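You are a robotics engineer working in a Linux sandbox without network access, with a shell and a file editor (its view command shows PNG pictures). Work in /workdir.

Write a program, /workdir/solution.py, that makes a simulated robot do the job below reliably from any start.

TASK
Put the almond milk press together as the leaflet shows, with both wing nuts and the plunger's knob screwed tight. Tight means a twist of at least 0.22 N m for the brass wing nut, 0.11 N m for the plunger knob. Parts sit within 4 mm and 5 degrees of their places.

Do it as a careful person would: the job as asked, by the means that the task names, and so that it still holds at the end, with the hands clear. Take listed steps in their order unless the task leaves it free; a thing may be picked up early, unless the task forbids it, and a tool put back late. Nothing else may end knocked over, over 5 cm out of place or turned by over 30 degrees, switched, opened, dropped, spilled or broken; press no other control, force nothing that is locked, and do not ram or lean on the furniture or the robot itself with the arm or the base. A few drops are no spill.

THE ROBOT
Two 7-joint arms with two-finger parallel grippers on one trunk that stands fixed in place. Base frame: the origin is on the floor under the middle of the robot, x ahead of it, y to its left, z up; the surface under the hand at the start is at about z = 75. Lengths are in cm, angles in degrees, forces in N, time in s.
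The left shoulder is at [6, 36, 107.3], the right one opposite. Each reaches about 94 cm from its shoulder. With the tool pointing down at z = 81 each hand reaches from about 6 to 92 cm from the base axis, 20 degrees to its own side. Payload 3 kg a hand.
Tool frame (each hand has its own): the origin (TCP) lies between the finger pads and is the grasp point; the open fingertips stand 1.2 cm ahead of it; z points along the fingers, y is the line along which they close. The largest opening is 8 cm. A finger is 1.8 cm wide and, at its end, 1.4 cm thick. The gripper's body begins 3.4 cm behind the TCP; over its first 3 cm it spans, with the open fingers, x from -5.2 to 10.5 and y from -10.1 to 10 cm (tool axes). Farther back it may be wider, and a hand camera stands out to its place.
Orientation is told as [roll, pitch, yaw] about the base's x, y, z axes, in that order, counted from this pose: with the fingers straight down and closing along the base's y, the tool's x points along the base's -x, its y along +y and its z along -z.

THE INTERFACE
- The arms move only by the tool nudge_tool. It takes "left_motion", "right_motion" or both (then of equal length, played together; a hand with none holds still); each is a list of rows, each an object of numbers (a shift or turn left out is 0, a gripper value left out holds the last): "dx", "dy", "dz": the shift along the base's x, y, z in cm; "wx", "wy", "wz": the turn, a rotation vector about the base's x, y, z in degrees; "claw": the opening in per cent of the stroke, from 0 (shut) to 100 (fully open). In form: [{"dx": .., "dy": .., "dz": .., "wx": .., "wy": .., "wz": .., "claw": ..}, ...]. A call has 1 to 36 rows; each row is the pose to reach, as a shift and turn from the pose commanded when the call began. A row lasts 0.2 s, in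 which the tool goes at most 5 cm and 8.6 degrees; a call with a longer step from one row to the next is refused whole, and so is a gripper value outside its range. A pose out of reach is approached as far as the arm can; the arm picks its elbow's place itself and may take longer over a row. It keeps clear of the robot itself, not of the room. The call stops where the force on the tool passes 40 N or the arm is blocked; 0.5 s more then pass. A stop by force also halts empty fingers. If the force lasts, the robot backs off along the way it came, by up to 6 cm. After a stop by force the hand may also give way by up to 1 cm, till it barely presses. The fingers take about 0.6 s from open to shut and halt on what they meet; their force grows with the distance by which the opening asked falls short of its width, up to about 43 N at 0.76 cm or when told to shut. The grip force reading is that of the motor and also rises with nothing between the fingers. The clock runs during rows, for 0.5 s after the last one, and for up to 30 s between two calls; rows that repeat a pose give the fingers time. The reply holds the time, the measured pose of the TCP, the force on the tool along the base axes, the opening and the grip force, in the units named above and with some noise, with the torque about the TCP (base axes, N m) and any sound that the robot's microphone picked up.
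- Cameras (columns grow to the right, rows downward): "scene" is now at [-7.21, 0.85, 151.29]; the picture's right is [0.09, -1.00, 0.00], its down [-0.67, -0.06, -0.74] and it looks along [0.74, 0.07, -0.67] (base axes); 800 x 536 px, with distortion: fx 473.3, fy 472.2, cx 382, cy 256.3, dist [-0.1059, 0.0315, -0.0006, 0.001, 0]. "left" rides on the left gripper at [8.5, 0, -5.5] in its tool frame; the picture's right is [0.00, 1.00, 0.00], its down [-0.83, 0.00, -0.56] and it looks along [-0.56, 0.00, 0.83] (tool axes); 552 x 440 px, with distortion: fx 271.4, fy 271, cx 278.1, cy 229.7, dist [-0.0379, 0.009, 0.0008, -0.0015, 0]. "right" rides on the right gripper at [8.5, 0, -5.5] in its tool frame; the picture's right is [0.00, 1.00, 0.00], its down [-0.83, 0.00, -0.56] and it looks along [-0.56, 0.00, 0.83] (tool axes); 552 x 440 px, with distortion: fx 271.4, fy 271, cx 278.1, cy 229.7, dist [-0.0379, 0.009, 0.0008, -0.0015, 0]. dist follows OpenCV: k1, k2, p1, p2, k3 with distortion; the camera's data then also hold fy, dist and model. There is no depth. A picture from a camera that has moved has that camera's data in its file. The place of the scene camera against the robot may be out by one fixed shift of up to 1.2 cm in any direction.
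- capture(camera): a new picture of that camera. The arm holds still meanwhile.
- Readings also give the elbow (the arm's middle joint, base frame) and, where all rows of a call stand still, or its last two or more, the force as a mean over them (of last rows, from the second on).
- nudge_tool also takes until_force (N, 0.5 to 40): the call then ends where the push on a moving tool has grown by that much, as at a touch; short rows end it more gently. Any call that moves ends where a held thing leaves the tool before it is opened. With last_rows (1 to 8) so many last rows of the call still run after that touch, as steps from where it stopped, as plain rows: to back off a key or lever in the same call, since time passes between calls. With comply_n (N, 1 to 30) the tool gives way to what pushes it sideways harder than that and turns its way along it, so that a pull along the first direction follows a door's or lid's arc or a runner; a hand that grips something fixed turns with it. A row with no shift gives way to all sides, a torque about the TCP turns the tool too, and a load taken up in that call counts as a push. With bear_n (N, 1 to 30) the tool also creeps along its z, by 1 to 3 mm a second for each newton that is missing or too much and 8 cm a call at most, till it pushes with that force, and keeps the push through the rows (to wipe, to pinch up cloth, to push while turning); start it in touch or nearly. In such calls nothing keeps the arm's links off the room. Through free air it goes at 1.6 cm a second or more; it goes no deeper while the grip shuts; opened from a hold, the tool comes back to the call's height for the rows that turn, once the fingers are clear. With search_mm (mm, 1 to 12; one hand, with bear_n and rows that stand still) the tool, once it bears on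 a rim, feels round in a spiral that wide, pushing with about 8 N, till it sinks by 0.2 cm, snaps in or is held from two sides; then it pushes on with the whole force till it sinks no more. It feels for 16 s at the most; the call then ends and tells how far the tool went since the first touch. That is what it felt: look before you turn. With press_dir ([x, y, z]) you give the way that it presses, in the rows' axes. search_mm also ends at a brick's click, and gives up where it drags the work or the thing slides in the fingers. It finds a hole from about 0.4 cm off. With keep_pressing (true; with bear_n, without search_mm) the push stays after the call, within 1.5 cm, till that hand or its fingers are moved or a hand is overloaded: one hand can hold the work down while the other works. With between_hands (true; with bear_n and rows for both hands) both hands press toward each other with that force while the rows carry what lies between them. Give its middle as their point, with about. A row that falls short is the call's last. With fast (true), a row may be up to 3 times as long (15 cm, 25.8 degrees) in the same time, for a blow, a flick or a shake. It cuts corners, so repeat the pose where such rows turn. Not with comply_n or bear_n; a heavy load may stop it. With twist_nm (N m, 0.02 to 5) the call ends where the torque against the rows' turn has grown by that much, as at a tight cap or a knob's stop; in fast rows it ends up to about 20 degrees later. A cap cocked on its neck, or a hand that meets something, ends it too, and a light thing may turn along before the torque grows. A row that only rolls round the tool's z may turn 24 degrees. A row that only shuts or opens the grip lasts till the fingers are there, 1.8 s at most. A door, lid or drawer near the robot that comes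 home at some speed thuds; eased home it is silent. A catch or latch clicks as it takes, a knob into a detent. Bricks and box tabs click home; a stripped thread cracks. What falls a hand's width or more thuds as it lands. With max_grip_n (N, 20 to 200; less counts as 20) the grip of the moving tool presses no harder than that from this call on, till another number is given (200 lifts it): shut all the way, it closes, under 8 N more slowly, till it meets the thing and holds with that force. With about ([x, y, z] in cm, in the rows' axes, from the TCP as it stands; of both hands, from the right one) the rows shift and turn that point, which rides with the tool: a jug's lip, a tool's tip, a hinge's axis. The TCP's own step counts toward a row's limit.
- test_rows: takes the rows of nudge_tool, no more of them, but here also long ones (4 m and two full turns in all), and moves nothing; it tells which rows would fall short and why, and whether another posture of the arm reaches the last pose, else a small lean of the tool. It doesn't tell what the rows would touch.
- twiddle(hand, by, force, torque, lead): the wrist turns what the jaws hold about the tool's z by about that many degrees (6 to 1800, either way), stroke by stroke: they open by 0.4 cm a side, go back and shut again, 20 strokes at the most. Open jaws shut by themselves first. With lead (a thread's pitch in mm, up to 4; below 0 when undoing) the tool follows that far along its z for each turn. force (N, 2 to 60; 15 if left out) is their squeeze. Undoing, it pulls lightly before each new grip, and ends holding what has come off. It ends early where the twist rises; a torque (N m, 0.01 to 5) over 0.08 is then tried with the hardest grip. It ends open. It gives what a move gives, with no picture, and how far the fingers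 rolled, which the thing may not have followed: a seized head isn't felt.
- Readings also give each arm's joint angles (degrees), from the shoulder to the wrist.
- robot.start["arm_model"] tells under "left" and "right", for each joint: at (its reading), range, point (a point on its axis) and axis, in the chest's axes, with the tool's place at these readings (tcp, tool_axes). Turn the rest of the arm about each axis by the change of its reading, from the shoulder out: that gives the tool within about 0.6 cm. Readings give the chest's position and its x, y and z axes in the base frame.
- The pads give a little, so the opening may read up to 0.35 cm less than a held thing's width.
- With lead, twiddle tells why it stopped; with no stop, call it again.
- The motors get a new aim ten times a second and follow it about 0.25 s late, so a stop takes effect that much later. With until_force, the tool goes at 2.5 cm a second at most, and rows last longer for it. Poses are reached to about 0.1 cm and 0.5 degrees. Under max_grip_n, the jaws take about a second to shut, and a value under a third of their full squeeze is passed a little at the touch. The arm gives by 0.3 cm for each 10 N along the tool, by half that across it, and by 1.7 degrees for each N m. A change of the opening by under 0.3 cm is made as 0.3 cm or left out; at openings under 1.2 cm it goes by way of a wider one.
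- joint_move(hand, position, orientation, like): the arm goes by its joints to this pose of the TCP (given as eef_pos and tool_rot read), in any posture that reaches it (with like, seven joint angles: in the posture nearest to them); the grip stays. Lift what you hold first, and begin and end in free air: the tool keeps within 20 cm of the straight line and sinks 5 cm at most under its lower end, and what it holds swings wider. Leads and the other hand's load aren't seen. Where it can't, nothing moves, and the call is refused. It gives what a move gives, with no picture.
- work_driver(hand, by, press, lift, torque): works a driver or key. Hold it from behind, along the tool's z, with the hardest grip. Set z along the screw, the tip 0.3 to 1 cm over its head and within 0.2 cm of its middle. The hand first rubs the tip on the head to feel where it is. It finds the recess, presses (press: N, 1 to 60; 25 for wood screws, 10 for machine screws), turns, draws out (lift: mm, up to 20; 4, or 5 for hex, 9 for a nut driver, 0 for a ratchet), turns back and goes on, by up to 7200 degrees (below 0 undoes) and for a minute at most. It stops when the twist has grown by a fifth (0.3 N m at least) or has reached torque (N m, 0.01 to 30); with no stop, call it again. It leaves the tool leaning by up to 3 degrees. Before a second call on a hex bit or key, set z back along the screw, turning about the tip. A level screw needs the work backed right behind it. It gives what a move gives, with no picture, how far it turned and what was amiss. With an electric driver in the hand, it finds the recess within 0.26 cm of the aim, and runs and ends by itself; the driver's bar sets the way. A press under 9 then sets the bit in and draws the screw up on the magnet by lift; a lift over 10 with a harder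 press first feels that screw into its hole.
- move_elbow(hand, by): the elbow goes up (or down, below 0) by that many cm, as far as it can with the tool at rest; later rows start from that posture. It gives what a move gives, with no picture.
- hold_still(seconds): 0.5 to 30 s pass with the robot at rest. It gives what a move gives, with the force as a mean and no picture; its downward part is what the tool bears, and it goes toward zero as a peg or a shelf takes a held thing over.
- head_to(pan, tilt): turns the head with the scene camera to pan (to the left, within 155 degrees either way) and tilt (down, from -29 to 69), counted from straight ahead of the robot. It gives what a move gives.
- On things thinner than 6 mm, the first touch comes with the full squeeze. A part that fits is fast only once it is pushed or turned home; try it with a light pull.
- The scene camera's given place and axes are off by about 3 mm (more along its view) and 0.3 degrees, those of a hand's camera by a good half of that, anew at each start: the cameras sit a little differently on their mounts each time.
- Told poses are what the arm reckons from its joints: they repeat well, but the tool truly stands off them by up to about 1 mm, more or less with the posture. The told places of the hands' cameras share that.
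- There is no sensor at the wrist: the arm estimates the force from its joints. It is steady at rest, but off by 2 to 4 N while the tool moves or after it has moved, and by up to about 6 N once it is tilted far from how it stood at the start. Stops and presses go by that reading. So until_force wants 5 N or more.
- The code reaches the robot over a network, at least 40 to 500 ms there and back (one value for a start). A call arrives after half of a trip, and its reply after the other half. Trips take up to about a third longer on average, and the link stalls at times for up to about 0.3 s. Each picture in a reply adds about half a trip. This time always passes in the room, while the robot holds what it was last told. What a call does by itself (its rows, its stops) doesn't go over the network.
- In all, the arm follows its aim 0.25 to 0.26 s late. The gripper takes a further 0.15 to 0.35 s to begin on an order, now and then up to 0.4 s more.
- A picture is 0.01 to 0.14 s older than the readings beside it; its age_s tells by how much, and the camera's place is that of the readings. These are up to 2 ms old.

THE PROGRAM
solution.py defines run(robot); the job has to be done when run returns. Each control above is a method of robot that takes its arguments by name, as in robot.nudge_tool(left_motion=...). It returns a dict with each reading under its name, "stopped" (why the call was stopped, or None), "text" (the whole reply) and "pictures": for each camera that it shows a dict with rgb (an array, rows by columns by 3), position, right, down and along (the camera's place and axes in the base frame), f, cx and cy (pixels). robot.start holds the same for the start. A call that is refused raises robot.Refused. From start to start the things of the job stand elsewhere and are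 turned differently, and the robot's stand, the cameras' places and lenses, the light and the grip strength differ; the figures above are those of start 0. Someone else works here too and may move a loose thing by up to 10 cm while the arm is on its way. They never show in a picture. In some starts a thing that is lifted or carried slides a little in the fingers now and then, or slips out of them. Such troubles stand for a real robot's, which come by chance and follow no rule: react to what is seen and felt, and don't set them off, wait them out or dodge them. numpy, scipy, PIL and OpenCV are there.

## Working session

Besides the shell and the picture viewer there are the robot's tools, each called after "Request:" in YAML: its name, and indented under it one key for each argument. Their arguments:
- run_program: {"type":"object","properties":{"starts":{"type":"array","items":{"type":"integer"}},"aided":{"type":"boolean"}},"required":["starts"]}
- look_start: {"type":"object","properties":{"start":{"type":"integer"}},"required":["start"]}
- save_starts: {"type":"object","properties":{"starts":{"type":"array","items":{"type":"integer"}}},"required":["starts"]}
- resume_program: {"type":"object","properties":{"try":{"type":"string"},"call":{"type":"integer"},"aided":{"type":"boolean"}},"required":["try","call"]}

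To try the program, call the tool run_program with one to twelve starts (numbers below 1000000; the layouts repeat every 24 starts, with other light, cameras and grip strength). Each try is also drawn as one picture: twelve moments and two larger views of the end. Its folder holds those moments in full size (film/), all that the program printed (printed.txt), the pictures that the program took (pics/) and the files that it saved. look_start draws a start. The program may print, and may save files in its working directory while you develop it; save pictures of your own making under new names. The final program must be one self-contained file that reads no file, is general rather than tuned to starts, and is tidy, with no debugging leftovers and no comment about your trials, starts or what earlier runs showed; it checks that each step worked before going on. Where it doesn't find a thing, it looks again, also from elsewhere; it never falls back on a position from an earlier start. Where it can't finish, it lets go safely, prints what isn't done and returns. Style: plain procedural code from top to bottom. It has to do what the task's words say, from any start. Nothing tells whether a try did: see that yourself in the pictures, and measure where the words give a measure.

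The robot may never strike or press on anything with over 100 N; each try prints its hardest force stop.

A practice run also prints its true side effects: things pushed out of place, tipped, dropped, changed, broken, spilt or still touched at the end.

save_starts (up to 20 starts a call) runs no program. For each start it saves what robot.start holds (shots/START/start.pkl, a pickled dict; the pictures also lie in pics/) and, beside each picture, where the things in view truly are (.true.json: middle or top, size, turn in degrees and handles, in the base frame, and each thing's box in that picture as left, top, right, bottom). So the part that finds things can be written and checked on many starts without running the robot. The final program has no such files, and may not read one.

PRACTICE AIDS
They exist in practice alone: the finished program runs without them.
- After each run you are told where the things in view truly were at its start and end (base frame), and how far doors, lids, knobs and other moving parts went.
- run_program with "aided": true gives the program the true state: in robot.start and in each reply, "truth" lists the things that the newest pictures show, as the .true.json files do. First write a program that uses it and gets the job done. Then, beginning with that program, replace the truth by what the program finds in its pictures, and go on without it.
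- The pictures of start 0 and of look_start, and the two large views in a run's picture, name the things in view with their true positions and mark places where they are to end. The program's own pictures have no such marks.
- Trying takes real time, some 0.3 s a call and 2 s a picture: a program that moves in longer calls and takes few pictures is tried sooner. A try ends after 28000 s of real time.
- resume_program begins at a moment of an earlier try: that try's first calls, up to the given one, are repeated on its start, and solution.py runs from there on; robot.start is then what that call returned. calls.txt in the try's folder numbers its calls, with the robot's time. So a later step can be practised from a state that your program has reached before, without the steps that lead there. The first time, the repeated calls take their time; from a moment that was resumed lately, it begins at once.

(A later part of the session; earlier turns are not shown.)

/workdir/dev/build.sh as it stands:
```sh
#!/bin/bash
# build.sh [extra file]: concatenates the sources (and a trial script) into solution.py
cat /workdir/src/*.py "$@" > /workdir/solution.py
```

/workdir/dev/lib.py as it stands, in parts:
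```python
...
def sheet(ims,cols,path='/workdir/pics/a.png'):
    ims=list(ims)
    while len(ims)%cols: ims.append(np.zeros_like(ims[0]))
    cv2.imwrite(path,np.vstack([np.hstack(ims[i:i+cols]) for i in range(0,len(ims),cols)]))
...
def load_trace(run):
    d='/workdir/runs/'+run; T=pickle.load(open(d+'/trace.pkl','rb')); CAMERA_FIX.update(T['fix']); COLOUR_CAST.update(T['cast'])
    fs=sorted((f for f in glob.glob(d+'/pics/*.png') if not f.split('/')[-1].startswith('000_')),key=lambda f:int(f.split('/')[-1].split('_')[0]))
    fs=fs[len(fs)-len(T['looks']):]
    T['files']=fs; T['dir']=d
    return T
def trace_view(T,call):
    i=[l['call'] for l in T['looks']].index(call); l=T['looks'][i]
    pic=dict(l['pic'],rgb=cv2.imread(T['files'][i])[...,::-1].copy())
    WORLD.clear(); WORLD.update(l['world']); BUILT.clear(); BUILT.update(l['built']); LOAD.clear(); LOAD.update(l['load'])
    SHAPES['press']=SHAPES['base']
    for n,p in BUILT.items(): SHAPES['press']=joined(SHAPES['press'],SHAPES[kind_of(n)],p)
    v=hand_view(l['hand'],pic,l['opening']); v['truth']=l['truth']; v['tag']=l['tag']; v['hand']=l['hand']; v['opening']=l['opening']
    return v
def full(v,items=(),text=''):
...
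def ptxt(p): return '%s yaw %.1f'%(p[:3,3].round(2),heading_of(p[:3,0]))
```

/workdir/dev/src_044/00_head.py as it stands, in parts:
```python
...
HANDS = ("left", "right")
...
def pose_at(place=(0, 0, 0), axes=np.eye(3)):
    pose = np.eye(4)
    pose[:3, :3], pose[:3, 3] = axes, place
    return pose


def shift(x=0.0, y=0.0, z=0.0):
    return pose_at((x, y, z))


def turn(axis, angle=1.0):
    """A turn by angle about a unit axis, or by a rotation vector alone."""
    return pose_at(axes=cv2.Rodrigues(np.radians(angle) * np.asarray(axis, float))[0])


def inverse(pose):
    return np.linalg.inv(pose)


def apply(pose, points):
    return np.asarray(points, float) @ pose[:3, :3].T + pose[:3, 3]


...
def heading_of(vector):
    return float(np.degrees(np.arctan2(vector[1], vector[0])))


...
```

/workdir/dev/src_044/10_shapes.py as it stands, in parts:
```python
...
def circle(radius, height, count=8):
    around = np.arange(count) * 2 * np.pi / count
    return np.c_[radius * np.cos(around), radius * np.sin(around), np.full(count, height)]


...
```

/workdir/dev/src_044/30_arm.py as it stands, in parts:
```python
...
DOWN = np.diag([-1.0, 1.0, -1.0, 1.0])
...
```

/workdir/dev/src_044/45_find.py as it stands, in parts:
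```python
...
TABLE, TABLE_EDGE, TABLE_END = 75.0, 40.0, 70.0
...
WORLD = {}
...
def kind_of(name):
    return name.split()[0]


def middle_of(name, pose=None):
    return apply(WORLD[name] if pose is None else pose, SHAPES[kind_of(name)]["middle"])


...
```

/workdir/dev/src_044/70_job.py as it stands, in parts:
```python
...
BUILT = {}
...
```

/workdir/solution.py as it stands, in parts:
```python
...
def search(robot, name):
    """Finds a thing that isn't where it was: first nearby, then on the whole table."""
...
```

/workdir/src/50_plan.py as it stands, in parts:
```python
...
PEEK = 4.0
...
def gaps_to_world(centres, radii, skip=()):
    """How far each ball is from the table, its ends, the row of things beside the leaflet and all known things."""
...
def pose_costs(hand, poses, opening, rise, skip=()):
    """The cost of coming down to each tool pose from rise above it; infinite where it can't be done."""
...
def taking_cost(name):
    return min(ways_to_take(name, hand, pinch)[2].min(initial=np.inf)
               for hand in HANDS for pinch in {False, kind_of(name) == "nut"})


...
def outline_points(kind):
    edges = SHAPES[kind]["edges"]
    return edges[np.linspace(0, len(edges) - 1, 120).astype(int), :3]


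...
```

```bash
cd /workdir; grep -h -o "Stopped: [^.]*" runs/0[2-4]*/printed.txt | sort | uniq -c | sort -rn | head; grep -l "no way" runs/*/printed.txt runs/*/trace.txt 2>/dev/null | cut -d/ -f2 | sort -u | tr '\n' ' '; echo; ls runs | awk -F_ '$1>=29' | wc -l; cat dev/t14.py | head -40; sed -n 118,183p src/10_shapes.py
```

```text
      8 Stopped: the knob is lost
      4 Stopped: found no way to take the cylinder
      3 Stopped: the nut 2 is lost
      2 Stopped: found no way to take the nut 2
      2 Stopped: found no way to take the nut 1
      1 Stopped: the stand would not go into its place
      1 Stopped: the sleeve 2 is lost
      1 Stopped: the sleeve 1 is lost
      1 Stopped: the nut 1 would not go into its place
      1 Stopped: the nut 1 is lost
017_start2 021_start6 022_start0 022_start18 023_start5 023_start7 028_start16 029_start29 032_start47 035_start53 036_start54 039_start108 043_start130 044_start147 045_start134 
106
from lib import *
for s in (0,2,3,4,7,8,11,14,16,17,18,21):
    WORLD.clear(); WORLD.update(pickle.load(open('/tmp/world_%s.pkl'%s,'rb'))); SHAPES['press']=SHAPES['base']; t0=time.time()
    ways = [way for way in lattice((0, -2, -3, -4), (0, -1.5, 1.5, -3, 3), (0,)) if np.linalg.norm(way) < 4.3]
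    c=[cost_of_site(shift(*way) @ WORLD["press"]) + 0.2 * np.linalg.norm(way) + 4 * way.any() for way in ways]
    print(s,ways[np.argmin(c)],round(c[0],1),round(min(c),1),round(min(c[1:]),1),round(time.time()-t0,1))
T=load_trace('022_start18'); v=trace_view(T,121); print(locate('cylinder',[v]),middle_of('cylinder'),tilt_of(WORLD['cylinder']))
v=trace_view(T,55); measure_load.__globals__['READING']['left_grip_width']=1; measure_load(v); print(notice_changes(v,['bowl']))
def distance_to(kind, pose, points):
    """The signed distance of points from a part."""
    nearest = np.inf
    for solid in SHAPES[kind]["solids"]:
        local = apply(inverse(pose @ solid["frame"]), points)
        round_body = solid["thickness"] is None
        flat = np.stack([np.hypot(local[..., 0], local[..., 1]), local[..., 2]], -1) if round_body else local[..., :2]
        cell = (flat - solid["corner"]) / FIELD_STEP
        within = np.clip(cell, 0, np.array(solid["field"].shape[::-1]) - 1)
        index = (within + 0.5).astype(int)
        gap = solid["field"][index[..., 1], index[..., 0]]
        beyond = np.abs(cell - within) * FIELD_STEP
        gap = np.where(beyond.any(-1), np.hypot(beyond.max(-1) + gap, beyond.min(-1)), gap)
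        if not round_body:
            over = np.abs(local[..., 2] - solid["thickness"] / 2) - solid["thickness"] / 2
            gap = np.where((gap > 0) & (over > 0), np.hypot(gap, over), np.maximum(gap, over))
        nearest = np.minimum(nearest, gap)
    return nearest


# Each part's frame has its origin under its middle and z up as it is built in. x runs along the
# line of the posts, the stand's bar, the crossbar and the wings.
POST_X = 7.8
BASE_TOP = 2.2
POST_TOP = 18.0
BOARD_TOP = 1.0
POST = [(0, BASE_TOP), (0.4, BASE_TOP), (0.4, POST_TOP - 0.3), (0.28, POST_TOP), (0, POST_TOP)]
RING = [(5.36 + 0.21 * np.cos(angle), BASE_TOP + 0.1 + 0.21 * np.sin(angle)) for angle in np.arange(8) * np.pi / 4]
WING = [(0.7, 0.23), (1.68, 0.63), (1.85, 1.63), (1.76, 1.92), (1.56, 2.07), (0.95, 2.01), (0.69, 1.17)]
WING_FRAME = turn(X, 90) @ shift(z=-0.195)
PAGE_FRAME = turn(Y, -57) @ shift(16.4, 0, -0.3)
UNDER_PAGE = dict(slab([(0.4, 0), (17, 0), (17, 25.5)], 41.4, 40, turn(X, 90) @ shift(z=-20.7)), edges=np.zeros((0, 13)))
PANEL_LINES = ([((-14.4, y, 0.3), (11.5, y, 0.3)) for y in range(-20, 21, 10)]
               + [((x, -20, 0.3), (x, 20, 0.3)) for x in np.linspace(-14.4, 11.5, 4)])

SHAPES = dict(
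    base=shape([slab(rectangle(19.9, 13.4), 1.85, 0.9, shift(z=0.12)), lathed(RING, 0.7),
                lathed(POST, 0.7, shift(POST_X)), lathed(POST, 0.7, shift(-POST_X))],
               colour="beech", core=lattice((-8.8, -6.2, 6.2, 8.8), (-5.5, -3.8, 3.8, 5.5), (1.9,))),
    bowl=shape([lathed([(0, 0), (4.94, 0), (5.62, 4.36), (5.46, 4.44), (4.74, 0.26), (0, 0.26)], 0.6)]),
    stand=shape([lathed([(3.19, 0), (4.53, 0), (4.53, 1.95), (4.24, 2), (3.98, 1.76), (3.98, 1.12), (3.19, 1.14)], 0.6),
                 slab(rectangle(6.25, 0.8), 1.12, 0.4)], colour="pale", core=circle(3.9, 1.1)),
    disc=shape([lathed([(0, 0), (3.75, 0), (3.88, 0.2), (0.69, 0.2), (0.69, 1.43), (0.54, 1.6), (0, 1.6)], 0.3)],
               colour="pale", core=np.r_[circle(3.4, 0.1), circle(1.2, 0.1, 4)]),
    cylinder=shape([lathed([(3.62, 0), (3.89, 0), (3.88, 7.36), (3.56, 7.36)], 0.5)]),
    plunger=shape([lathed([(0, 1.75), (3.05, 1.75), (3.05, 0), (3.38, 0), (3.53, 0.15), (3.54, 2.16), (0.5, 2.16), (0.5, 15.1),
                           (0.4, 15.2), (0.4, 16.62), (0.28, 16.75), (0, 16.75)], 0.5)], colour="pale", core=circle(2.6, 1.5)),
    sleeve=shape([lathed([(0.44, 0), (0.87, 0), (0.875, 12.8), (0.44, 12.72)], 0.35)],
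                 colour="black", core=lattice((0,), (0,), np.linspace(0.8, 12, 8))),
    crossbar=shape([slab(rectangle(19.45, 3.55, 0.66), 1.58, 0.6)],
                   [hole_rim(x, height, radius, face) for x, radius in ((-POST_X, 0.49), (0, 0.6), (POST_X, 0.49))
                    for height, face in ((0, -Z), (1.58, Z))],
                   colour="walnut", core=lattice((-8.8, -5.5, -2, 2, 5.5, 8.8), (-1, 1), (0.8,))),
    nut=shape([lathed([(0.62, 0), (0.845, 0), (0.845, 1.085), (0.415, 1.085), (0.415, 0.1)], 0.15),
               slab(WING, 0.39, 0.15, WING_FRAME), slab(WING, 0.39, 0.15, turn(Z, 180) @ WING_FRAME)],
              colour="brass", core=np.r_[circle(0.55, 0.3, 4), lattice((-1.35, 1.35), (0,), (0.9, 1.35, 1.8))]),
    knob=shape([lathed([(0, 0), (1.05, 0), (1.05, 1.3), (1.95, 1.65), (1.97, 3), (1.75, 3.3), (1, 3.53), (0, 3.6)], 0.25)],
               colour="walnut", core=np.r_[circle(1.4, 2.4, 6), circle(0.5, 0.5, 3), circle(0.5, 3.1, 3)]),
    board=shape([slab(rectangle(28, 29), 0.85, 1.0)],
                colour="bamboo", core=lattice((-13, -4, 4, 13), (-13.5, -4, 4, 13.5), (0.9,))),
    board_with_margin=shape([slab(rectangle(28.9, 29.9), 0.85, 1.0)]),
    tip=shape([lathed([(0, -1.3), (0.4, -1.3), (0.4, -0.15), (0.28, 0), (0, 0)], 0.12)]),
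    peg=shape([lathed([(0, 0), (0.4, 0), (0.4, 2), (0, 2)], 0.5)]),
    leaflet=shape([slab(rectangle(30.4, 41.4), 0.3, 1.5, PAGE_FRAME), UNDER_PAGE],
                  [drawn_line(a, b, PAGE_FRAME) for a, b in PANEL_LINES]),
)
```

```bash
cd /workdir; for r in 017_start2 021_start6 022_start0 022_start18 023_start5 023_start7 028_start16 029_start29 032_start47 035_start53 036_start54 039_start108 043_start130 044_start147 045_start134; do echo "$r: $(grep -h -o 'no way to take the [a-z]*\( [12]\)\?' runs/$r/printed.txt runs/$r/trace.txt 2>/dev/null | head -1) | $(grep -h ' find ' runs/$r/trace.txt 2>/dev/null | tail -1 | sed 's/  */ /g') | $(grep -h 'locate_press' runs/$r/trace.txt 2>/dev/null | tail -1 | grep -o 'press@.*' | cut -c1-30)"; done; sed -n 1,231p src/45_find.py
```

```text
017_start2: no way to take the plunger |  244 639.9 find plunger none | press@[69.1  0.7 83.9] t0 e[-0
021_start6: no way to take the nut 2 |  481 919.5 find nut 2 s0.43 [ 67.7 -17.5 77. ] t179 | press@[69.9 -0.2 84.1] t0 e[-0
022_start0: no way to take the nut 1 |  353 588.0 find nut 1 none | press@[75.4  5.7 84.1] t0 e[0.
022_start18: no way to take the nut 1 |  282 517.8 find nut 1 s0.70 [77.4 46.2 75.8] t90 | press@[74.7  1.6 84.1] t0 e[0.
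023_start5: no way to take the plunger |  222 419.6 find plunger s0.41 [ 40.4 -35.5 77.2] t99 | press@[63.2 -5.6 84.1] t0 e[-0
023_start7: no way to take the cylinder |  124 260.8 find cylinder s0.55 [ 88.1 -37.7 79.7] t180 | press@[ 75.  -14.9  84.1] t0 e
028_start16: no way to take the cylinder |  113 225.8 find cylinder s0.51 [ 97.8 -32. 79.6] t96 | press@[ 75.4 -14.4  84.1] t0 e
029_start29:  |  224 406.7 find nut 1 s0.58 [ 59.3 -41.8 76.8] t91 | press@[63.2 -5.6 84.1] t0 e[-0
032_start47: no way to take the knob |  648 1260.0 find knob s0.66 [ 84.9 -13.1 76.8] t179 | press@[70.1 -9.9 84.1] t0 e[0.
035_start53: no way to take the nut 2 |  462 822.6 find nut 2 s0.27 [48.3 14.3 75.7] t121 | press@[63.1 -5.7 84.1] t0 e[-0
036_start54: no way to take the stand |  97 183.6 find stand s0.68 [56.8 -3.1 76. ] t1 | press@[69.8 -0.1 84.1] t0 e[-0
039_start108: no way to take the nut 2 |  | 
043_start130: no way to take the cylinder |  | 
044_start147: no way to take the cylinder |  155 284.2 find cylinder s0.57 [ 80.2 -11.4 78.9] t89 | press@[63.9 -4.3 84.1] t0 e[0.
045_start134: no way to take the nut 1 |  347 798.4 find nut 1 s0.48 [69. 5.9 75.7] t123 | 


# ---------------------------------------------------------------- finding things on the table

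# The table's height, and how far its near edge and its ends lie from the foot of the leaflet.
TABLE, TABLE_EDGE, TABLE_END = 75.0, 40.0, 70.0
EDGE_WAYS = 8

# The pose of each thing that has been found, by name; a name begins with the thing's kind.
WORLD = {}

# The part in the hand: its name, the hand, and its pose in the tool's frame.
LOAD = {}

# How each kind may lie: its tilts about its own x, and the turn after which it looks the same.
AS_LAID_OUT = dict(crossbar=[(0, 180)], nut=[(90, 360), (122, 360)], knob=[(0, 0), (180, 0), (99, 360)])
AS_FALLEN = dict(bowl=[(180, 0)], stand=[(180, 0)], disc=[(158, 360)], cylinder=[(90, 180)],
                 plunger=[(102, 360)], sleeve=[(90, 180)], crossbar=[(90, 180)],
                 nut=[(0, 180), (65, 360), (140, 360), (180, 180)], knob=[(64, 360)])
ON_THE_TABLE = ("press", "board", "leaflet")
PLATFORMS = dict(board=(14, 14.5, BOARD_TOP), press=(9.95, 6.7, 2.0))
TIPS = np.array([np.eye(4)] + [turn(axis, angle) for angle in range(2, 17, 2) for axis in circle(1, 0, 16)])


def kind_of(name):
    return name.split()[0]


def middle_of(name, pose=None):
    return apply(WORLD[name] if pose is None else pose, SHAPES[kind_of(name)]["middle"])


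def things_near(point, reach, skip=()):
    """The kinds and poses of the things round a point, and of what is in the hand."""
    return [(kind_of(name), pose) for name, pose in WORLD.items() if name not in skip and kind_of(name) != "board"
            and (name == LOAD.get("name") or np.linalg.norm(middle_of(name) - point) < reach + SHAPES[kind_of(name)]["radius"])]


def level_at(points, inset=0.0):
    """The height of the table under points, or of a board or the base if they lie that far within its edge."""
    level = np.full(np.shape(points)[:-1], TABLE)
    for name in WORLD:
        if kind_of(name) in PLATFORMS:
            *reach, height = PLATFORMS[kind_of(name)]
            level[np.all(np.abs(apply(inverse(WORLD[name]), points)[..., :2]) + inset < reach, -1)] = TABLE + height
    return level


def lying(kind, axes):
    """The pose with these axes in which a part rests on the plane z = 0, its middle over the origin."""
    x, y, _ = apply(axes, SHAPES[kind]["middle"])
    return shift(-x, -y, -apply(axes, SHAPES[kind]["edges"][:, :3])[:, 2].min()) @ axes


def settled(kind, pose):
    """The pose at rest nearest to a pose: level, or tipped over a board's edge."""
    points, middle = apply(pose, SHAPES[kind]["edges"][:, :3]), middle_of(kind, pose)
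    tipped = carried(TIPS, points[points[:, 2] < points[:, 2].min() + 2.2] - middle) + middle
    lifts = (level_at(tipped) - tipped[..., 2]).max(1)
    return shift(z=lifts.min()) @ turned_about(pose, TIPS[lifts.argmin()], middle)


def resting_poses(kind, fallen):
    step = min(20, 65 / SHAPES[kind]["radius"])
    if kind in ON_THE_TABLE:
        return [turn(Z, heading) for heading in np.arange(*(-15, 15) if kind == "leaflet" else (0, 180), step)]
    ways = AS_LAID_OUT.get(kind, [(0, 0)]) + (AS_FALLEN.get(kind, []) if fallen else [])
    poses = [lying(kind, turn(Z, heading) @ turn(X, tilt))
             for tilt, period in ways for heading in np.arange(0, max(period, 1), step)]
    if kind in ("plunger", "cylinder"):
        poses += [lying(kind, turn(Z, heading) @ turn(X, 9)) for heading in range(0, 360, 45)]
    return poses


def search_maps(view):
    """Pictures without distortion: one of the edges for each way they may run, one for each colour, and the mask."""
    if "maps" not in view:
        by_x, by_y = (cv2.Sobel(view["tones"], -1, *order, scale=0.125) for order in ((1, 0), (0, 1)))
        doubled = np.sum(by_x ** 2 - by_y ** 2 + 2j * by_x * by_y, -1)
        edges = doubled / (np.sum(by_x ** 2 + by_y ** 2, -1) + 0.03 ** 2)
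        maps = []
        for way in range(EDGE_WAYS):
            along = np.real(edges * np.exp(-2j * np.pi * way / EDGE_WAYS)).astype(np.float32)
            along = cv2.GaussianBlur(cv2.dilate(np.maximum(2 * along - np.abs(edges), 0), np.ones((3, 3))), (0, 0), 0.8)
            maps.append(along - 0.6 * cv2.GaussianBlur(along, (0, 0), 6))
        maps += [colour_match(view["hues"], colour) for colour in COLOURS] + [1]
        lens = np.diag(np.r_[view["focal"], 1]) + np.outer(np.r_[view["centre"], 0], Z)
        table = cv2.initUndistortRectifyMap(lens, view["dist"], None, lens, view["free"].shape[::-1], cv2.CV_32FC1)
        view["maps"] = np.array([cv2.remap(np.float32(layer * view["free"]), *table, cv2.INTER_LINEAR) for layer in maps])
        view["maps"][:, [0, -1]] = view["maps"][:, :, [0, -1]] = 0
    return view["maps"]


def read_maps(view, places, points, layers):
    """What the maps hold at points set off from each of some places, and whether the view shows them."""
    maps = search_maps(view)
    local = np.float32(apply(view["inverse"], places))[:, None] + np.float32(points @ view["pose"][:3, :3])
    pixels = local[..., :2] / np.maximum(local[..., 2:], 1) * np.float32(view["focal"]) + np.float32(view["centre"] + 0.5)
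    columns, rows = (np.clip(pixels[..., axis], 0, maps.shape[2 - axis] - 1).astype(int) for axis in (0, 1))
    return maps[layers, rows, columns], maps[-1, rows, columns]


def views_of(point, views, count):
    """The nearest views that have a point in their picture."""
    showing = [view for view in views if np.all(np.abs(to_pixels(view, point) / view["centre"] - 1) < 0.97)]
    return sorted(showing, key=lambda view: np.linalg.norm(view["pose"][:3, 3] - point))[:count]


def colour_at(kind, places, points, views):
    layer = EDGE_WAYS + list(COLOURS).index(SHAPES[kind]["colour"])
    match, seen = np.sum([read_maps(view, places, points, layer) for view in views], (0, 3))
    return match / (seen + 0.3)


def edges_at(kind, places, pose, views):
    totals = np.zeros((2, len(places)))
    placed = pose_at(places.mean(0)) @ pose
    for view in views:
        edges = seen_edges(kind, placed, view, masked=False)
        if len(edges):
            edges = edges[np.linspace(0, len(edges) - 1, 70).astype(int)]
            across = edge_pixels(view, placed, edges)[2]
            ways = np.round(np.arctan2(across[:, 1], across[:, 0]) / np.pi * EDGE_WAYS).astype(int) % EDGE_WAYS
            totals += np.sum(read_maps(view, places, apply(pose, edges[:, :3]), ways), 2)
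    return totals[0] / (totals[1] + 20)


def likely_poses(kind, views, area, fallen, count):
    """Tries the part at every place of an area (two corners) in every way it may lie; gives the best few poses."""
    form, poses, found = SHAPES[kind], resting_poses(kind, fallen), []
    step, side = (0.6, 18) if kind in ON_THE_TABLE else (0.4, 12)
    for x, y in itertools.product(*(np.arange(low, high - step, side) for low, high in zip(*area))):
        places = lattice(np.arange(x, min(x + side, area[1][0]), step), np.arange(y, min(y + side, area[1][1]), step), (0,))
        places[:, 2] = TABLE if kind in ON_THE_TABLE else level_at(places)
        near = views_of(places.mean(0), views, 4) or views[-1:]
        if kind not in ON_THE_TABLE:
            back, side_of, _ = apply(inverse(WORLD["leaflet"]), places).T
            places = places[(back > -TABLE_EDGE - 1) & (np.abs(side_of) < TABLE_END) & ((back < 0) | (np.abs(side_of) > 21))]
        if form["colour"] and kind not in ON_THE_TABLE:
            middles = np.unique(np.round([apply(pose, form["core"].mean(0)) * Z for pose in poses]), axis=0)
            places = places[np.max([colour_at(kind, places, middle[None], near) for middle in middles], 0) > 0.15]
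        for pose in poses if len(places) else ():
            colour = colour_at(kind, places, apply(pose, form["core"]), near) if form["colour"] else np.ones(len(places))
            coloured = colour > max(0.3, 0.7 * colour.max())
            if coloured.any():
                scores = edges_at(kind, places[coloured], pose, near) * colour[coloured]
                found += [(scores[index], pose_at(places[coloured][index]) @ pose) for index in np.argsort(-scores)[:12]]
    best = []
    for _, pose in sorted(found, key=lambda entry: -entry[0]):
        alike = [other for other in best
                 if np.linalg.norm(middle_of(kind, other) - middle_of(kind, pose)) < min(0.6 * form["radius"], 3)]
        if len(alike) < (6 if kind == "nut" else 3) and all(np.linalg.norm(turn_between(other, pose)) > 25 for other in alike):
            best.append(pose)
        if len(best) == count:
            break
    return best


def fit_among(name, pose, views, slack, reaches=(4, 2.5, 1.5)):
    """Fits a thing with the others in the way; gives its pose and its score."""
    return fit(kind_of(name), pose, views, things_near(middle_of(name, pose), 15, [name]), reaches, slack)


def best_of(results):
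    return max(results, key=lambda result: result[1])


def with_colour(name, pose, score, views):
    """A fit, its score lowered if the colour is wrong."""
    others = things_near(middle_of(name, pose), 15, [name])
    return pose, score * min(1.0, 0.4 + colour_score(kind_of(name), pose, views, others))


def fit_at_rest(name, pose, views):
    """Fits a thing that lies on the table or a board, or on the edge of one."""
    kind = kind_of(name)
    if kind in ON_THE_TABLE:
        return fit_among(name, pose, views, (0.5, 0.5, 0.003, 0.02, 0.02, 3), (6, 4, 2.5, 1.5))
    if kind == "nut":
        pose, score = fit_among(name, pose, views, (1, 1, 0.08, 10, 10, 20), (4, 2.5, 2, 1.5))
    else:
        pose, score = fit_among(name, pose, views, (1, 1, 0.03, 2, 2, 20))
        rest = settled(kind, pose)
        if np.linalg.norm(turn_between(rest, pose)) > 2.5 or abs(rest[2, 3] - pose[2, 3]) > 0.1:
            pose, score = best_of([(pose, score), fit_among(name, rest, views, (1, 1, 0.03, 2, 2, 20))])
    return with_colour(name, pose, score, views)


def fit_leaning(name, pose, views):
    """Fits a thing that may have fallen onto another."""
    middle, leans = middle_of(name, pose), [(0.3, 22), (0.4, 40)] if kind_of(name) == "nut" else [(0.8, 10)]
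    starts = [shift(z=lift) @ turned_about(pose, turn(axis, angle), middle) for lift, angle in leans for axis in circle(1, 0, 8)]
    pose, score = best_of([fit_among(name, start, views, (1, 1, 1, 12, 12, 20), (10, 7, 4, 2.5, 1.5)) for start in [pose, *starts]])
    points = apply(pose, SHAPES[kind_of(name)]["edges"][:, :3])
    return with_colour(name, pose, score * (-0.4 < np.min(points[:, 2] - level_at(points, 0.8)) < 2.2), views)


def share_shown(name, pose, view):
    """How much of a thing's outline and creases a view would show."""
    kind = kind_of(name)
    shown = seen_edges(kind, pose, view, things_near(middle_of(name, pose), 30, [name]))
    return len(shown) / max(len(seen_edges(kind, pose, view, masked=False)), 1)


def stands_free(name, pose):
    """Whether a thing at this pose would be clear of all others."""
    points = apply(pose, SHAPES[kind_of(name)]["edges"][::5, :3])
    return all(np.mean(distance_to(kind_of(other), WORLD[other], points) < 0.2) < 0.12 for other in WORLD
               if other != name and (kind_of(other) == "board") == (kind_of(name) == "board"))


def around(point, reach):
    return np.subtract(point[:2], reach), np.add(point[:2], reach)


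def find(name, views, area, fallen=False):
    """The best pose for a thing in an area, and its score."""
    kind, results = kind_of(name), [(None, 0.0, [])]
    for pose in likely_poses(kind, views, area, fallen, 12 if kind == "nut" else 9):
        near = views_of(middle_of(kind, pose) * (1, 1, 0) + TABLE * Z, views, 4) or views[-1:]
        for heading in range(0, 180, 20) if kind == "stand" and stands_free(name, pose) else (0,):
            result = fit_at_rest(name, pose @ turn(Z, heading), near)
            if stands_free(name, result[0]) and max(share_shown(name, result[0], view) for view in near) > 0.35:
                results.append((*result, near))
    pose, score, near = best_of(results)
    if near:
        pose, score = best_of([(pose, score), fit_at_rest(name, pose, near)])
    if near and fallen and score < 0.6 and kind not in ON_THE_TABLE:
        leaning = fit_leaning(name, pose, near)
        pose, score = leaning if leaning[1] > score + 0.08 else (pose, score)
    return pose, score
```

```bash
cd /workdir/dev; cat > t19.py <<'E'
from lib import *
import lib
CASES=[('044_start147','cylinder'),('045_start134','nut 1'),('032_start47','knob'),('035_start53','nut 2'),('023_start5','plunger'),('023_start7','cylinder')]
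def state(run,name):
    T=load_trace(run); 
    l=[l for l in T['looks'] if l['world'].get(name) is not None and l['world'][name][2,3]>60][-1]
    v=trace_view(T,l['call']); return T,v
if __name__=='__main__':
  ims=[]
  for run,name in CASES:
    T,v=state(run,name); k=kind_of(name)
    print(run,name,middle_of(name).round(1),'axis',WORLD[name][:3,2].round(2),'press',ptxt(WORLD['press']),'leaflet',ptxt(WORLD['leaflet']),list(BUILT)[-1], 'take',round(taking_cost(name),1))
    ims.append(full(v,[(k,WORLD[name])],run))
  sheet(ims,3)
E
python3 t19.py
```

```text
044_start147 cylinder [ 80.2 -11.4  78.9] axis [ 0.47 -0.88  0.  ] press [63.89 -4.3  75.  ] yaw 93.3 leaflet [83.19 -6.15 75.  ] yaw 0.0 disc take inf
045_start134 nut 1 [69.   6.  75.7] axis [ 0.84  0.04 -0.54] press [65.64 -5.41 75.  ] yaw 81.0 leaflet [83.26 -5.95 75.  ] yaw 0.5 crossbar take 10.2
032_start47 knob [ 84.9 -13.1  76.8] axis [ 0.   -0.02 -1.  ] press [70.07 -9.95 75.  ] yaw 89.2 leaflet [ 88.03 -10.11  75.  ] yaw -0.2 nut 2 take inf
035_start53 nut 2 [48.4 13.5 76.2] axis [ 0.24 -0.86  0.44] press [63.12 -5.68 75.  ] yaw 84.3 leaflet [83.77 -4.93 75.  ] yaw -0.5 nut 1 take 0.8
023_start5 plunger [ 91.8 -39.4  77.1] axis [ 0.93 -0.31 -0.19] press [63.22 -5.58 75.  ] yaw 85.3 leaflet [83.73 -5.   75.  ] yaw -0.5 cylinder take inf
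023_start7 cylinder [ 88.  -37.7  79.6] axis [-0.01 -0.   -1.  ] press [ 74.98 -14.92  75.  ] yaw 90.2 leaflet [ 94.37 -15.96  75.  ] yaw 0.2 disc take 0.6
```

View /workdir/pics/a.png

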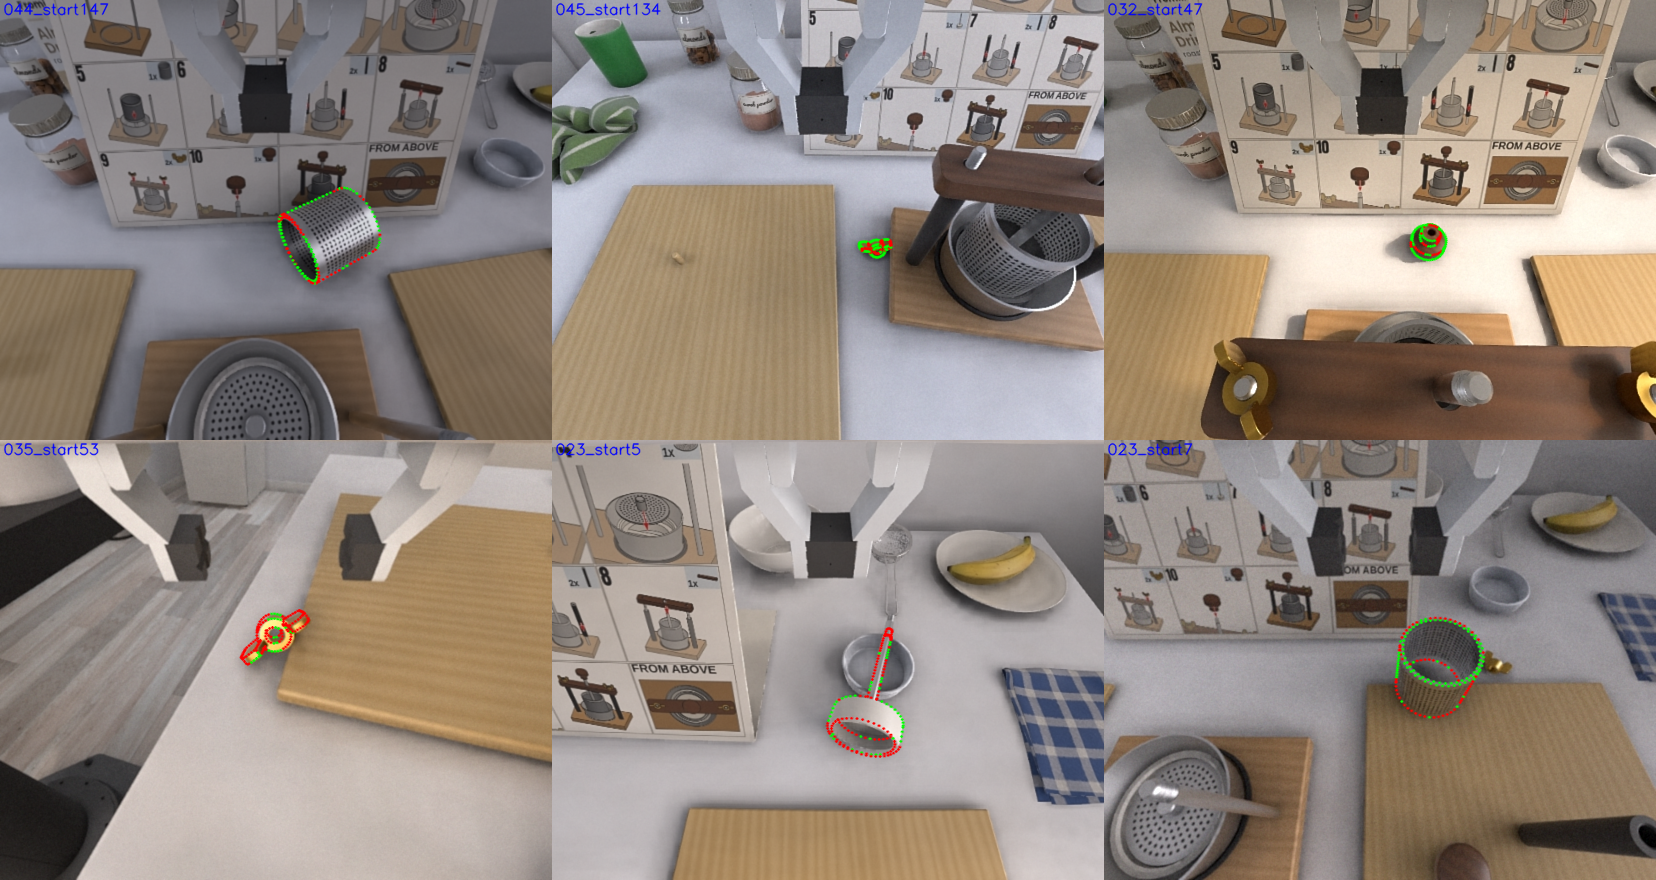

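```bash
cd /workdir/dev; cat > t18.py <<'E'
from lib import *
from t19 import state,CASES
def best_push(name,verbose=False):
    kind, middle, lies = kind_of(name), middle_of(name), WORLD[name]
    points = apply(lies, outline_points(kind))
    leans = np.array([turn(Z, heading) @ turn(axis, lean) @ DOWN for heading in range(0, 360, 30)
                      for axis, lean in ((Y, 0), (Y, -15), (Y, 15), (Y, -30), (Y, 30), (X, -15), (X, 15))])
    choices = []
    for way, length in itertools.product(circle(1, 0, 24), (5, 10, 15)):
        track = np.outer(np.linspace(0.25, 1, 4) * length, way)
        upper=points[points[:,2]>points[:,2].min()+0.3]
        if gaps_to_world(upper + track[:, None], 0.0, [name]).min() < -0.15: continue
        if apply(inverse(WORLD["leaflet"]), middle + track[-1])[0] < 8 - TABLE_EDGE: continue
        behind = middle + way * (((points - middle) @ way).min() - 1.8)
        behind[2] = max(middle[2], points[:,2].min()+1.7)
        for hand in HANDS:
            tools = pose_at(behind) @ turn(Z, heading_of(way)) @ leans
            costs = pose_costs(hand, tools, 0, PEEK)
            for step in track:
                able=np.isfinite(costs)
                if able.any(): costs[able] = np.maximum(costs[able], pose_costs(hand, shift(*step) @ tools[able], 0, PEEK, [name]))
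            if np.isfinite(costs.min()):
                choices.append((costs.min(), hand, tools[costs.argmin()], track[-1]))
    return choices
for run,name in CASES[:3]:
    T,v=state(run,name); t=time.time(); ch=best_push(name); print(run,len(ch),round(time.time()-t,1))
    lies=WORLD[name]
    for c,h,tool,way in sorted(ch,key=lambda c:c[0])[:14]:
        WORLD[name]=shift(*way)@lies; tc=taking_cost(name); WORLD[name]=lies
        print('  %.1f'%c,h,tool[:3,3].round(1),tool[:3,2].round(2),way.round(1),'take %.1f'%tc)
E
python3 t18.py
```

```text
044_start147 3 0.7
  1.6 right [ 80.2 -18.1  78.9] [ 0.13  0.22 -0.97] [0. 5. 0.] take inf
  2.0 right [ 80.2 -18.1  78.9] [ 0.    0.26 -0.97] [ 0. 10.  0.] take inf
  2.9 right [ 80.2 -18.1  78.9] [ 0.    0.26 -0.97] [ 0. 15.  0.] take inf
045_start134 0 0.4
032_start47 0 0.5
```

```bash
cd /workdir/dev; cat > t18.py <<'E'
from lib import *
from t19 import state,CASES
run,name=CASES[1]
T,v=state(run,name)
kind, middle, lies = kind_of(name), middle_of(name), WORLD[name]
points = apply(lies, outline_points(kind))
leans = np.array([turn(Z, heading) @ turn(axis, lean) @ DOWN for heading in range(0, 360, 30)
                      for axis, lean in ((Y, 0), (Y, -15), (Y, 15), (Y, -30), (Y, 30), (Y,-40),(Y,40),(X, -15), (X, 15))])
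print('gap now',gaps_to_world(points[points[:,2]>75.4],0.0,[name]).min(), ptxt(WORLD['board 1']))
for way in circle(1,0,24):
    track = np.outer(np.linspace(0.25, 1, 4) * 8, way)
    upper=points[points[:,2]>points[:,2].min()+0.3]
    g=gaps_to_world(upper + track[:, None], 0.0, [name]).min()
    if g<-0.5: continue
    for side in (-0.7,0,0.7):
      for up in (1.7,2.1):
        behind = middle + way * (((points - middle) @ way).min() - 1.8)+side*np.cross(Z,way)
        behind[2] = max(middle[2], points[:,2].min()+up)
        out=[]
        for hand in HANDS[:1]:
            tools = pose_at(behind) @ turn(Z, heading_of(way)) @ leans
            costs = pose_costs(hand, tools, 0, PEEK); out.append(np.isfinite(costs).sum())
            for step in track:
                able=np.isfinite(costs)
                if able.any(): costs[able] = np.maximum(costs[able], pose_costs(hand, shift(*step) @ tools[able], 0, PEEK, [name]))
                out.append(np.isfinite(costs).sum())
        print(round(heading_of(way)),round(g,2),side,up,[int(o) for o in out],costs.min().round(1))
E
python3 t18.py
```

```text
gap now 0.07999999821186066 [63.83 24.66 75.  ] yaw 90.1
0 0.27 -0.7 1.7 [0, 0, 0, 0, 0] inf
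0 0.27 -0.7 2.1 [0, 0, 0, 0, 0] inf
0 0.27 0 1.7 [0, 0, 0, 0, 0] inf
0 0.27 0 2.1 [0, 0, 0, 0, 0] inf
0 0.27 0.7 1.7 [0, 0, 0, 0, 0] inf
0 0.27 0.7 2.1 [0, 0, 0, 0, 0] inf
15 0.27 -0.7 1.7 [0, 0, 0, 0, 0] inf
15 0.27 -0.7 2.1 [0, 0, 0, 0, 0] inf
15 0.27 0 1.7 [0, 0, 0, 0, 0] inf
15 0.27 0 2.1 [0, 0, 0, 0, 0] inf
15 0.27 0.7 1.7 [0, 0, 0, 0, 0] inf
15 0.27 0.7 2.1 [0, 0, 0, 0, 0] inf
30 -0.37 -0.7 1.7 [0, 0, 0, 0, 0] inf
30 -0.37 -0.7 2.1 [0, 0, 0, 0, 0] inf
30 -0.37 0 1.7 [0, 0, 0, 0, 0] inf
30 -0.37 0 2.1 [0, 0, 0, 0, 0] inf
30 -0.37 0.7 1.7 [0, 0, 0, 0, 0] inf
30 -0.37 0.7 2.1 [0, 0, 0, 0, 0] inf
45 -0.42 -0.7 1.7 [0, 0, 0, 0, 0] inf
45 -0.42 -0.7 2.1 [0, 0, 0, 0, 0] inf
45 -0.42 0 1.7 [0, 0, 0, 0, 0] inf
45 -0.42 0 2.1 [0, 0, 0, 0, 0] inf
45 -0.42 0.7 1.7 [0, 0, 0, 0, 0] inf
45 -0.42 0.7 2.1 [0, 0, 0, 0, 0] inf
60 -0.42 -0.7 1.7 [0, 0, 0, 0, 0] inf
60 -0.42 -0.7 2.1 [0, 0, 0, 0, 0] inf
60 -0.42 0 1.7 [0, 0, 0, 0, 0] inf
60 -0.42 0 2.1 [0, 0, 0, 0, 0] inf
60 -0.42 0.7 1.7 [0, 0, 0, 0, 0] inf
60 -0.42 0.7 2.1 [0, 0, 0, 0, 0] inf
75 -0.42 -0.7 1.7 [0, 0, 0, 0, 0] inf
75 -0.42 -0.7 2.1 [0, 0, 0, 0, 0] inf
75 -0.42 0 1.7 [0, 0, 0, 0, 0] inf
75 -0.42 0 2.1 [0, 0, 0, 0, 0] inf
75 -0.42 0.7 1.7 [0, 0, 0, 0, 0] inf
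75 -0.42 0.7 2.1 [0, 0, 0, 0, 0] inf
90 -0.42 -0.7 1.7 [0, 0, 0, 0, 0] inf
90 -0.42 -0.7 2.1 [0, 0, 0, 0, 0] inf
90 -0.42 0 1.7 [0, 0, 0, 0, 0] inf
90 -0.42 0 2.1 [0, 0, 0, 0, 0] inf
90 -0.42 0.7 1.7 [0, 0, 0, 0, 0] inf
90 -0.42 0.7 2.1 [0, 0, 0, 0, 0] inf
105 -0.42 -0.7 1.7 [0, 0, 0, 0, 0] inf
105 -0.42 -0.7 2.1 [0, 0, 0, 0, 0] inf
105 -0.42 0 1.7 [0, 0, 0, 0, 0] inf
105 -0.42 0 2.1 [0, 0, 0, 0, 0] inf
105 -0.42 0.7 1.7 [0, 0, 0, 0, 0] inf
105 -0.42 0.7 2.1 [0, 0, 0, 0, 0] inf
120 -0.42 -0.7 1.7 [0, 0, 0, 0, 0] inf
120 -0.42 -0.7 2.1 [0, 0, 0, 0, 0] inf
120 -0.42 0 1.7 [0, 0, 0, 0, 0] inf
120 -0.42 0 2.1 [0, 0, 0, 0, 0] inf
120 -0.42 0.7 1.7 [0, 0, 0, 0, 0] inf
120 -0.42 0.7 2.1 [0, 0, 0, 0, 0] inf
135 -0.42 -0.7 1.7 [0, 0, 0, 0, 0] inf
135 -0.42 -0.7 2.1 [0, 0, 0, 0, 0] inf
135 -0.42 0 1.7 [0, 0, 0, 0, 0] inf
135 -0.42 0 2.1 [0, 0, 0, 0, 0] inf
135 -0.42 0.7 1.7 [0, 0, 0, 0, 0] inf
135 -0.42 0.7 2.1 [0, 0, 0, 0, 0] inf
150 -0.37 -0.7 1.7 [0, 0, 0, 0, 0] inf
150 -0.37 -0.7 2.1 [0, 0, 0, 0, 0] inf
150 -0.37 0 1.7 [0, 0, 0, 0, 0] inf
150 -0.37 0 2.1 [0, 0, 0, 0, 0] inf
150 -0.37 0.7 1.7 [0, 0, 0, 0, 0] inf
150 -0.37 0.7 2.1 [0, 0, 0, 0, 0] inf
165 0.27 -0.7 1.7 [4, 0, 0, 0, 0] inf
165 0.27 -0.7 2.1 [5, 0, 0, 0, 0] inf
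165 0.27 0 1.7 [1, 0, 0, 0, 0] inf
165 0.27 0 2.1 [1, 0, 0, 0, 0] inf
165 0.27 0.7 1.7 [0, 0, 0, 0, 0] inf
165 0.27 0.7 2.1 [0, 0, 0, 0, 0] inf
-15 -0.36 -0.7 1.7 [0, 0, 0, 0, 0] inf
-15 -0.36 -0.7 2.1 [0, 0, 0, 0, 0] inf
-15 -0.36 0 1.7 [1, 0, 0, 0, 0] inf
-15 -0.36 0 2.1 [1, 0, 0, 0, 0] inf
-15 -0.36 0.7 1.7 [1, 0, 0, 0, 0] inf
-15 -0.36 0.7 2.1 [1, 0, 0, 0, 0] inf
```

```bash
cd /workdir; dev/build.sh; python3 - <<'P'
import ast,re,collections
s=open('solution.py').read(); t=ast.parse(s)
print(len(s.splitlines()),max(len(l) for l in s.splitlines()))
names=collections.Counter(re.findall(r'[A-Za-z_]\w*',s))
defs=[n.name for n in t.body if isinstance(n,(ast.FunctionDef,ast.ClassDef))]+[x.id for n in t.body if isinstance(n,ast.Assign) for tg in n.targets for x in ast.walk(tg) if isinstance(x,ast.Name)]
print('unused',[d for d in defs if names[d]<2])
print([l for l in s.splitlines() if re.search(r'print\(|open\(|pickle|truth|TODO|start \d|trial|debug',l)])
P
python3 -m pyflakes solution.py 2>&1 | head; python3 -c "
import time;t=time.time();exec(open('solution.py').read());print('import s',time.time()-t)"; cp solution.py dev/solution_046.py
```

```text
2054 132
unused []
['        print("The press is put together.")', '        print(f"Stopped: {reason}. Not done: {\', \'.join(name for name in PARTS if name not in BUILT)}.")']
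python3.13: No module named pyflakes
import s 0.4277353286743164
```

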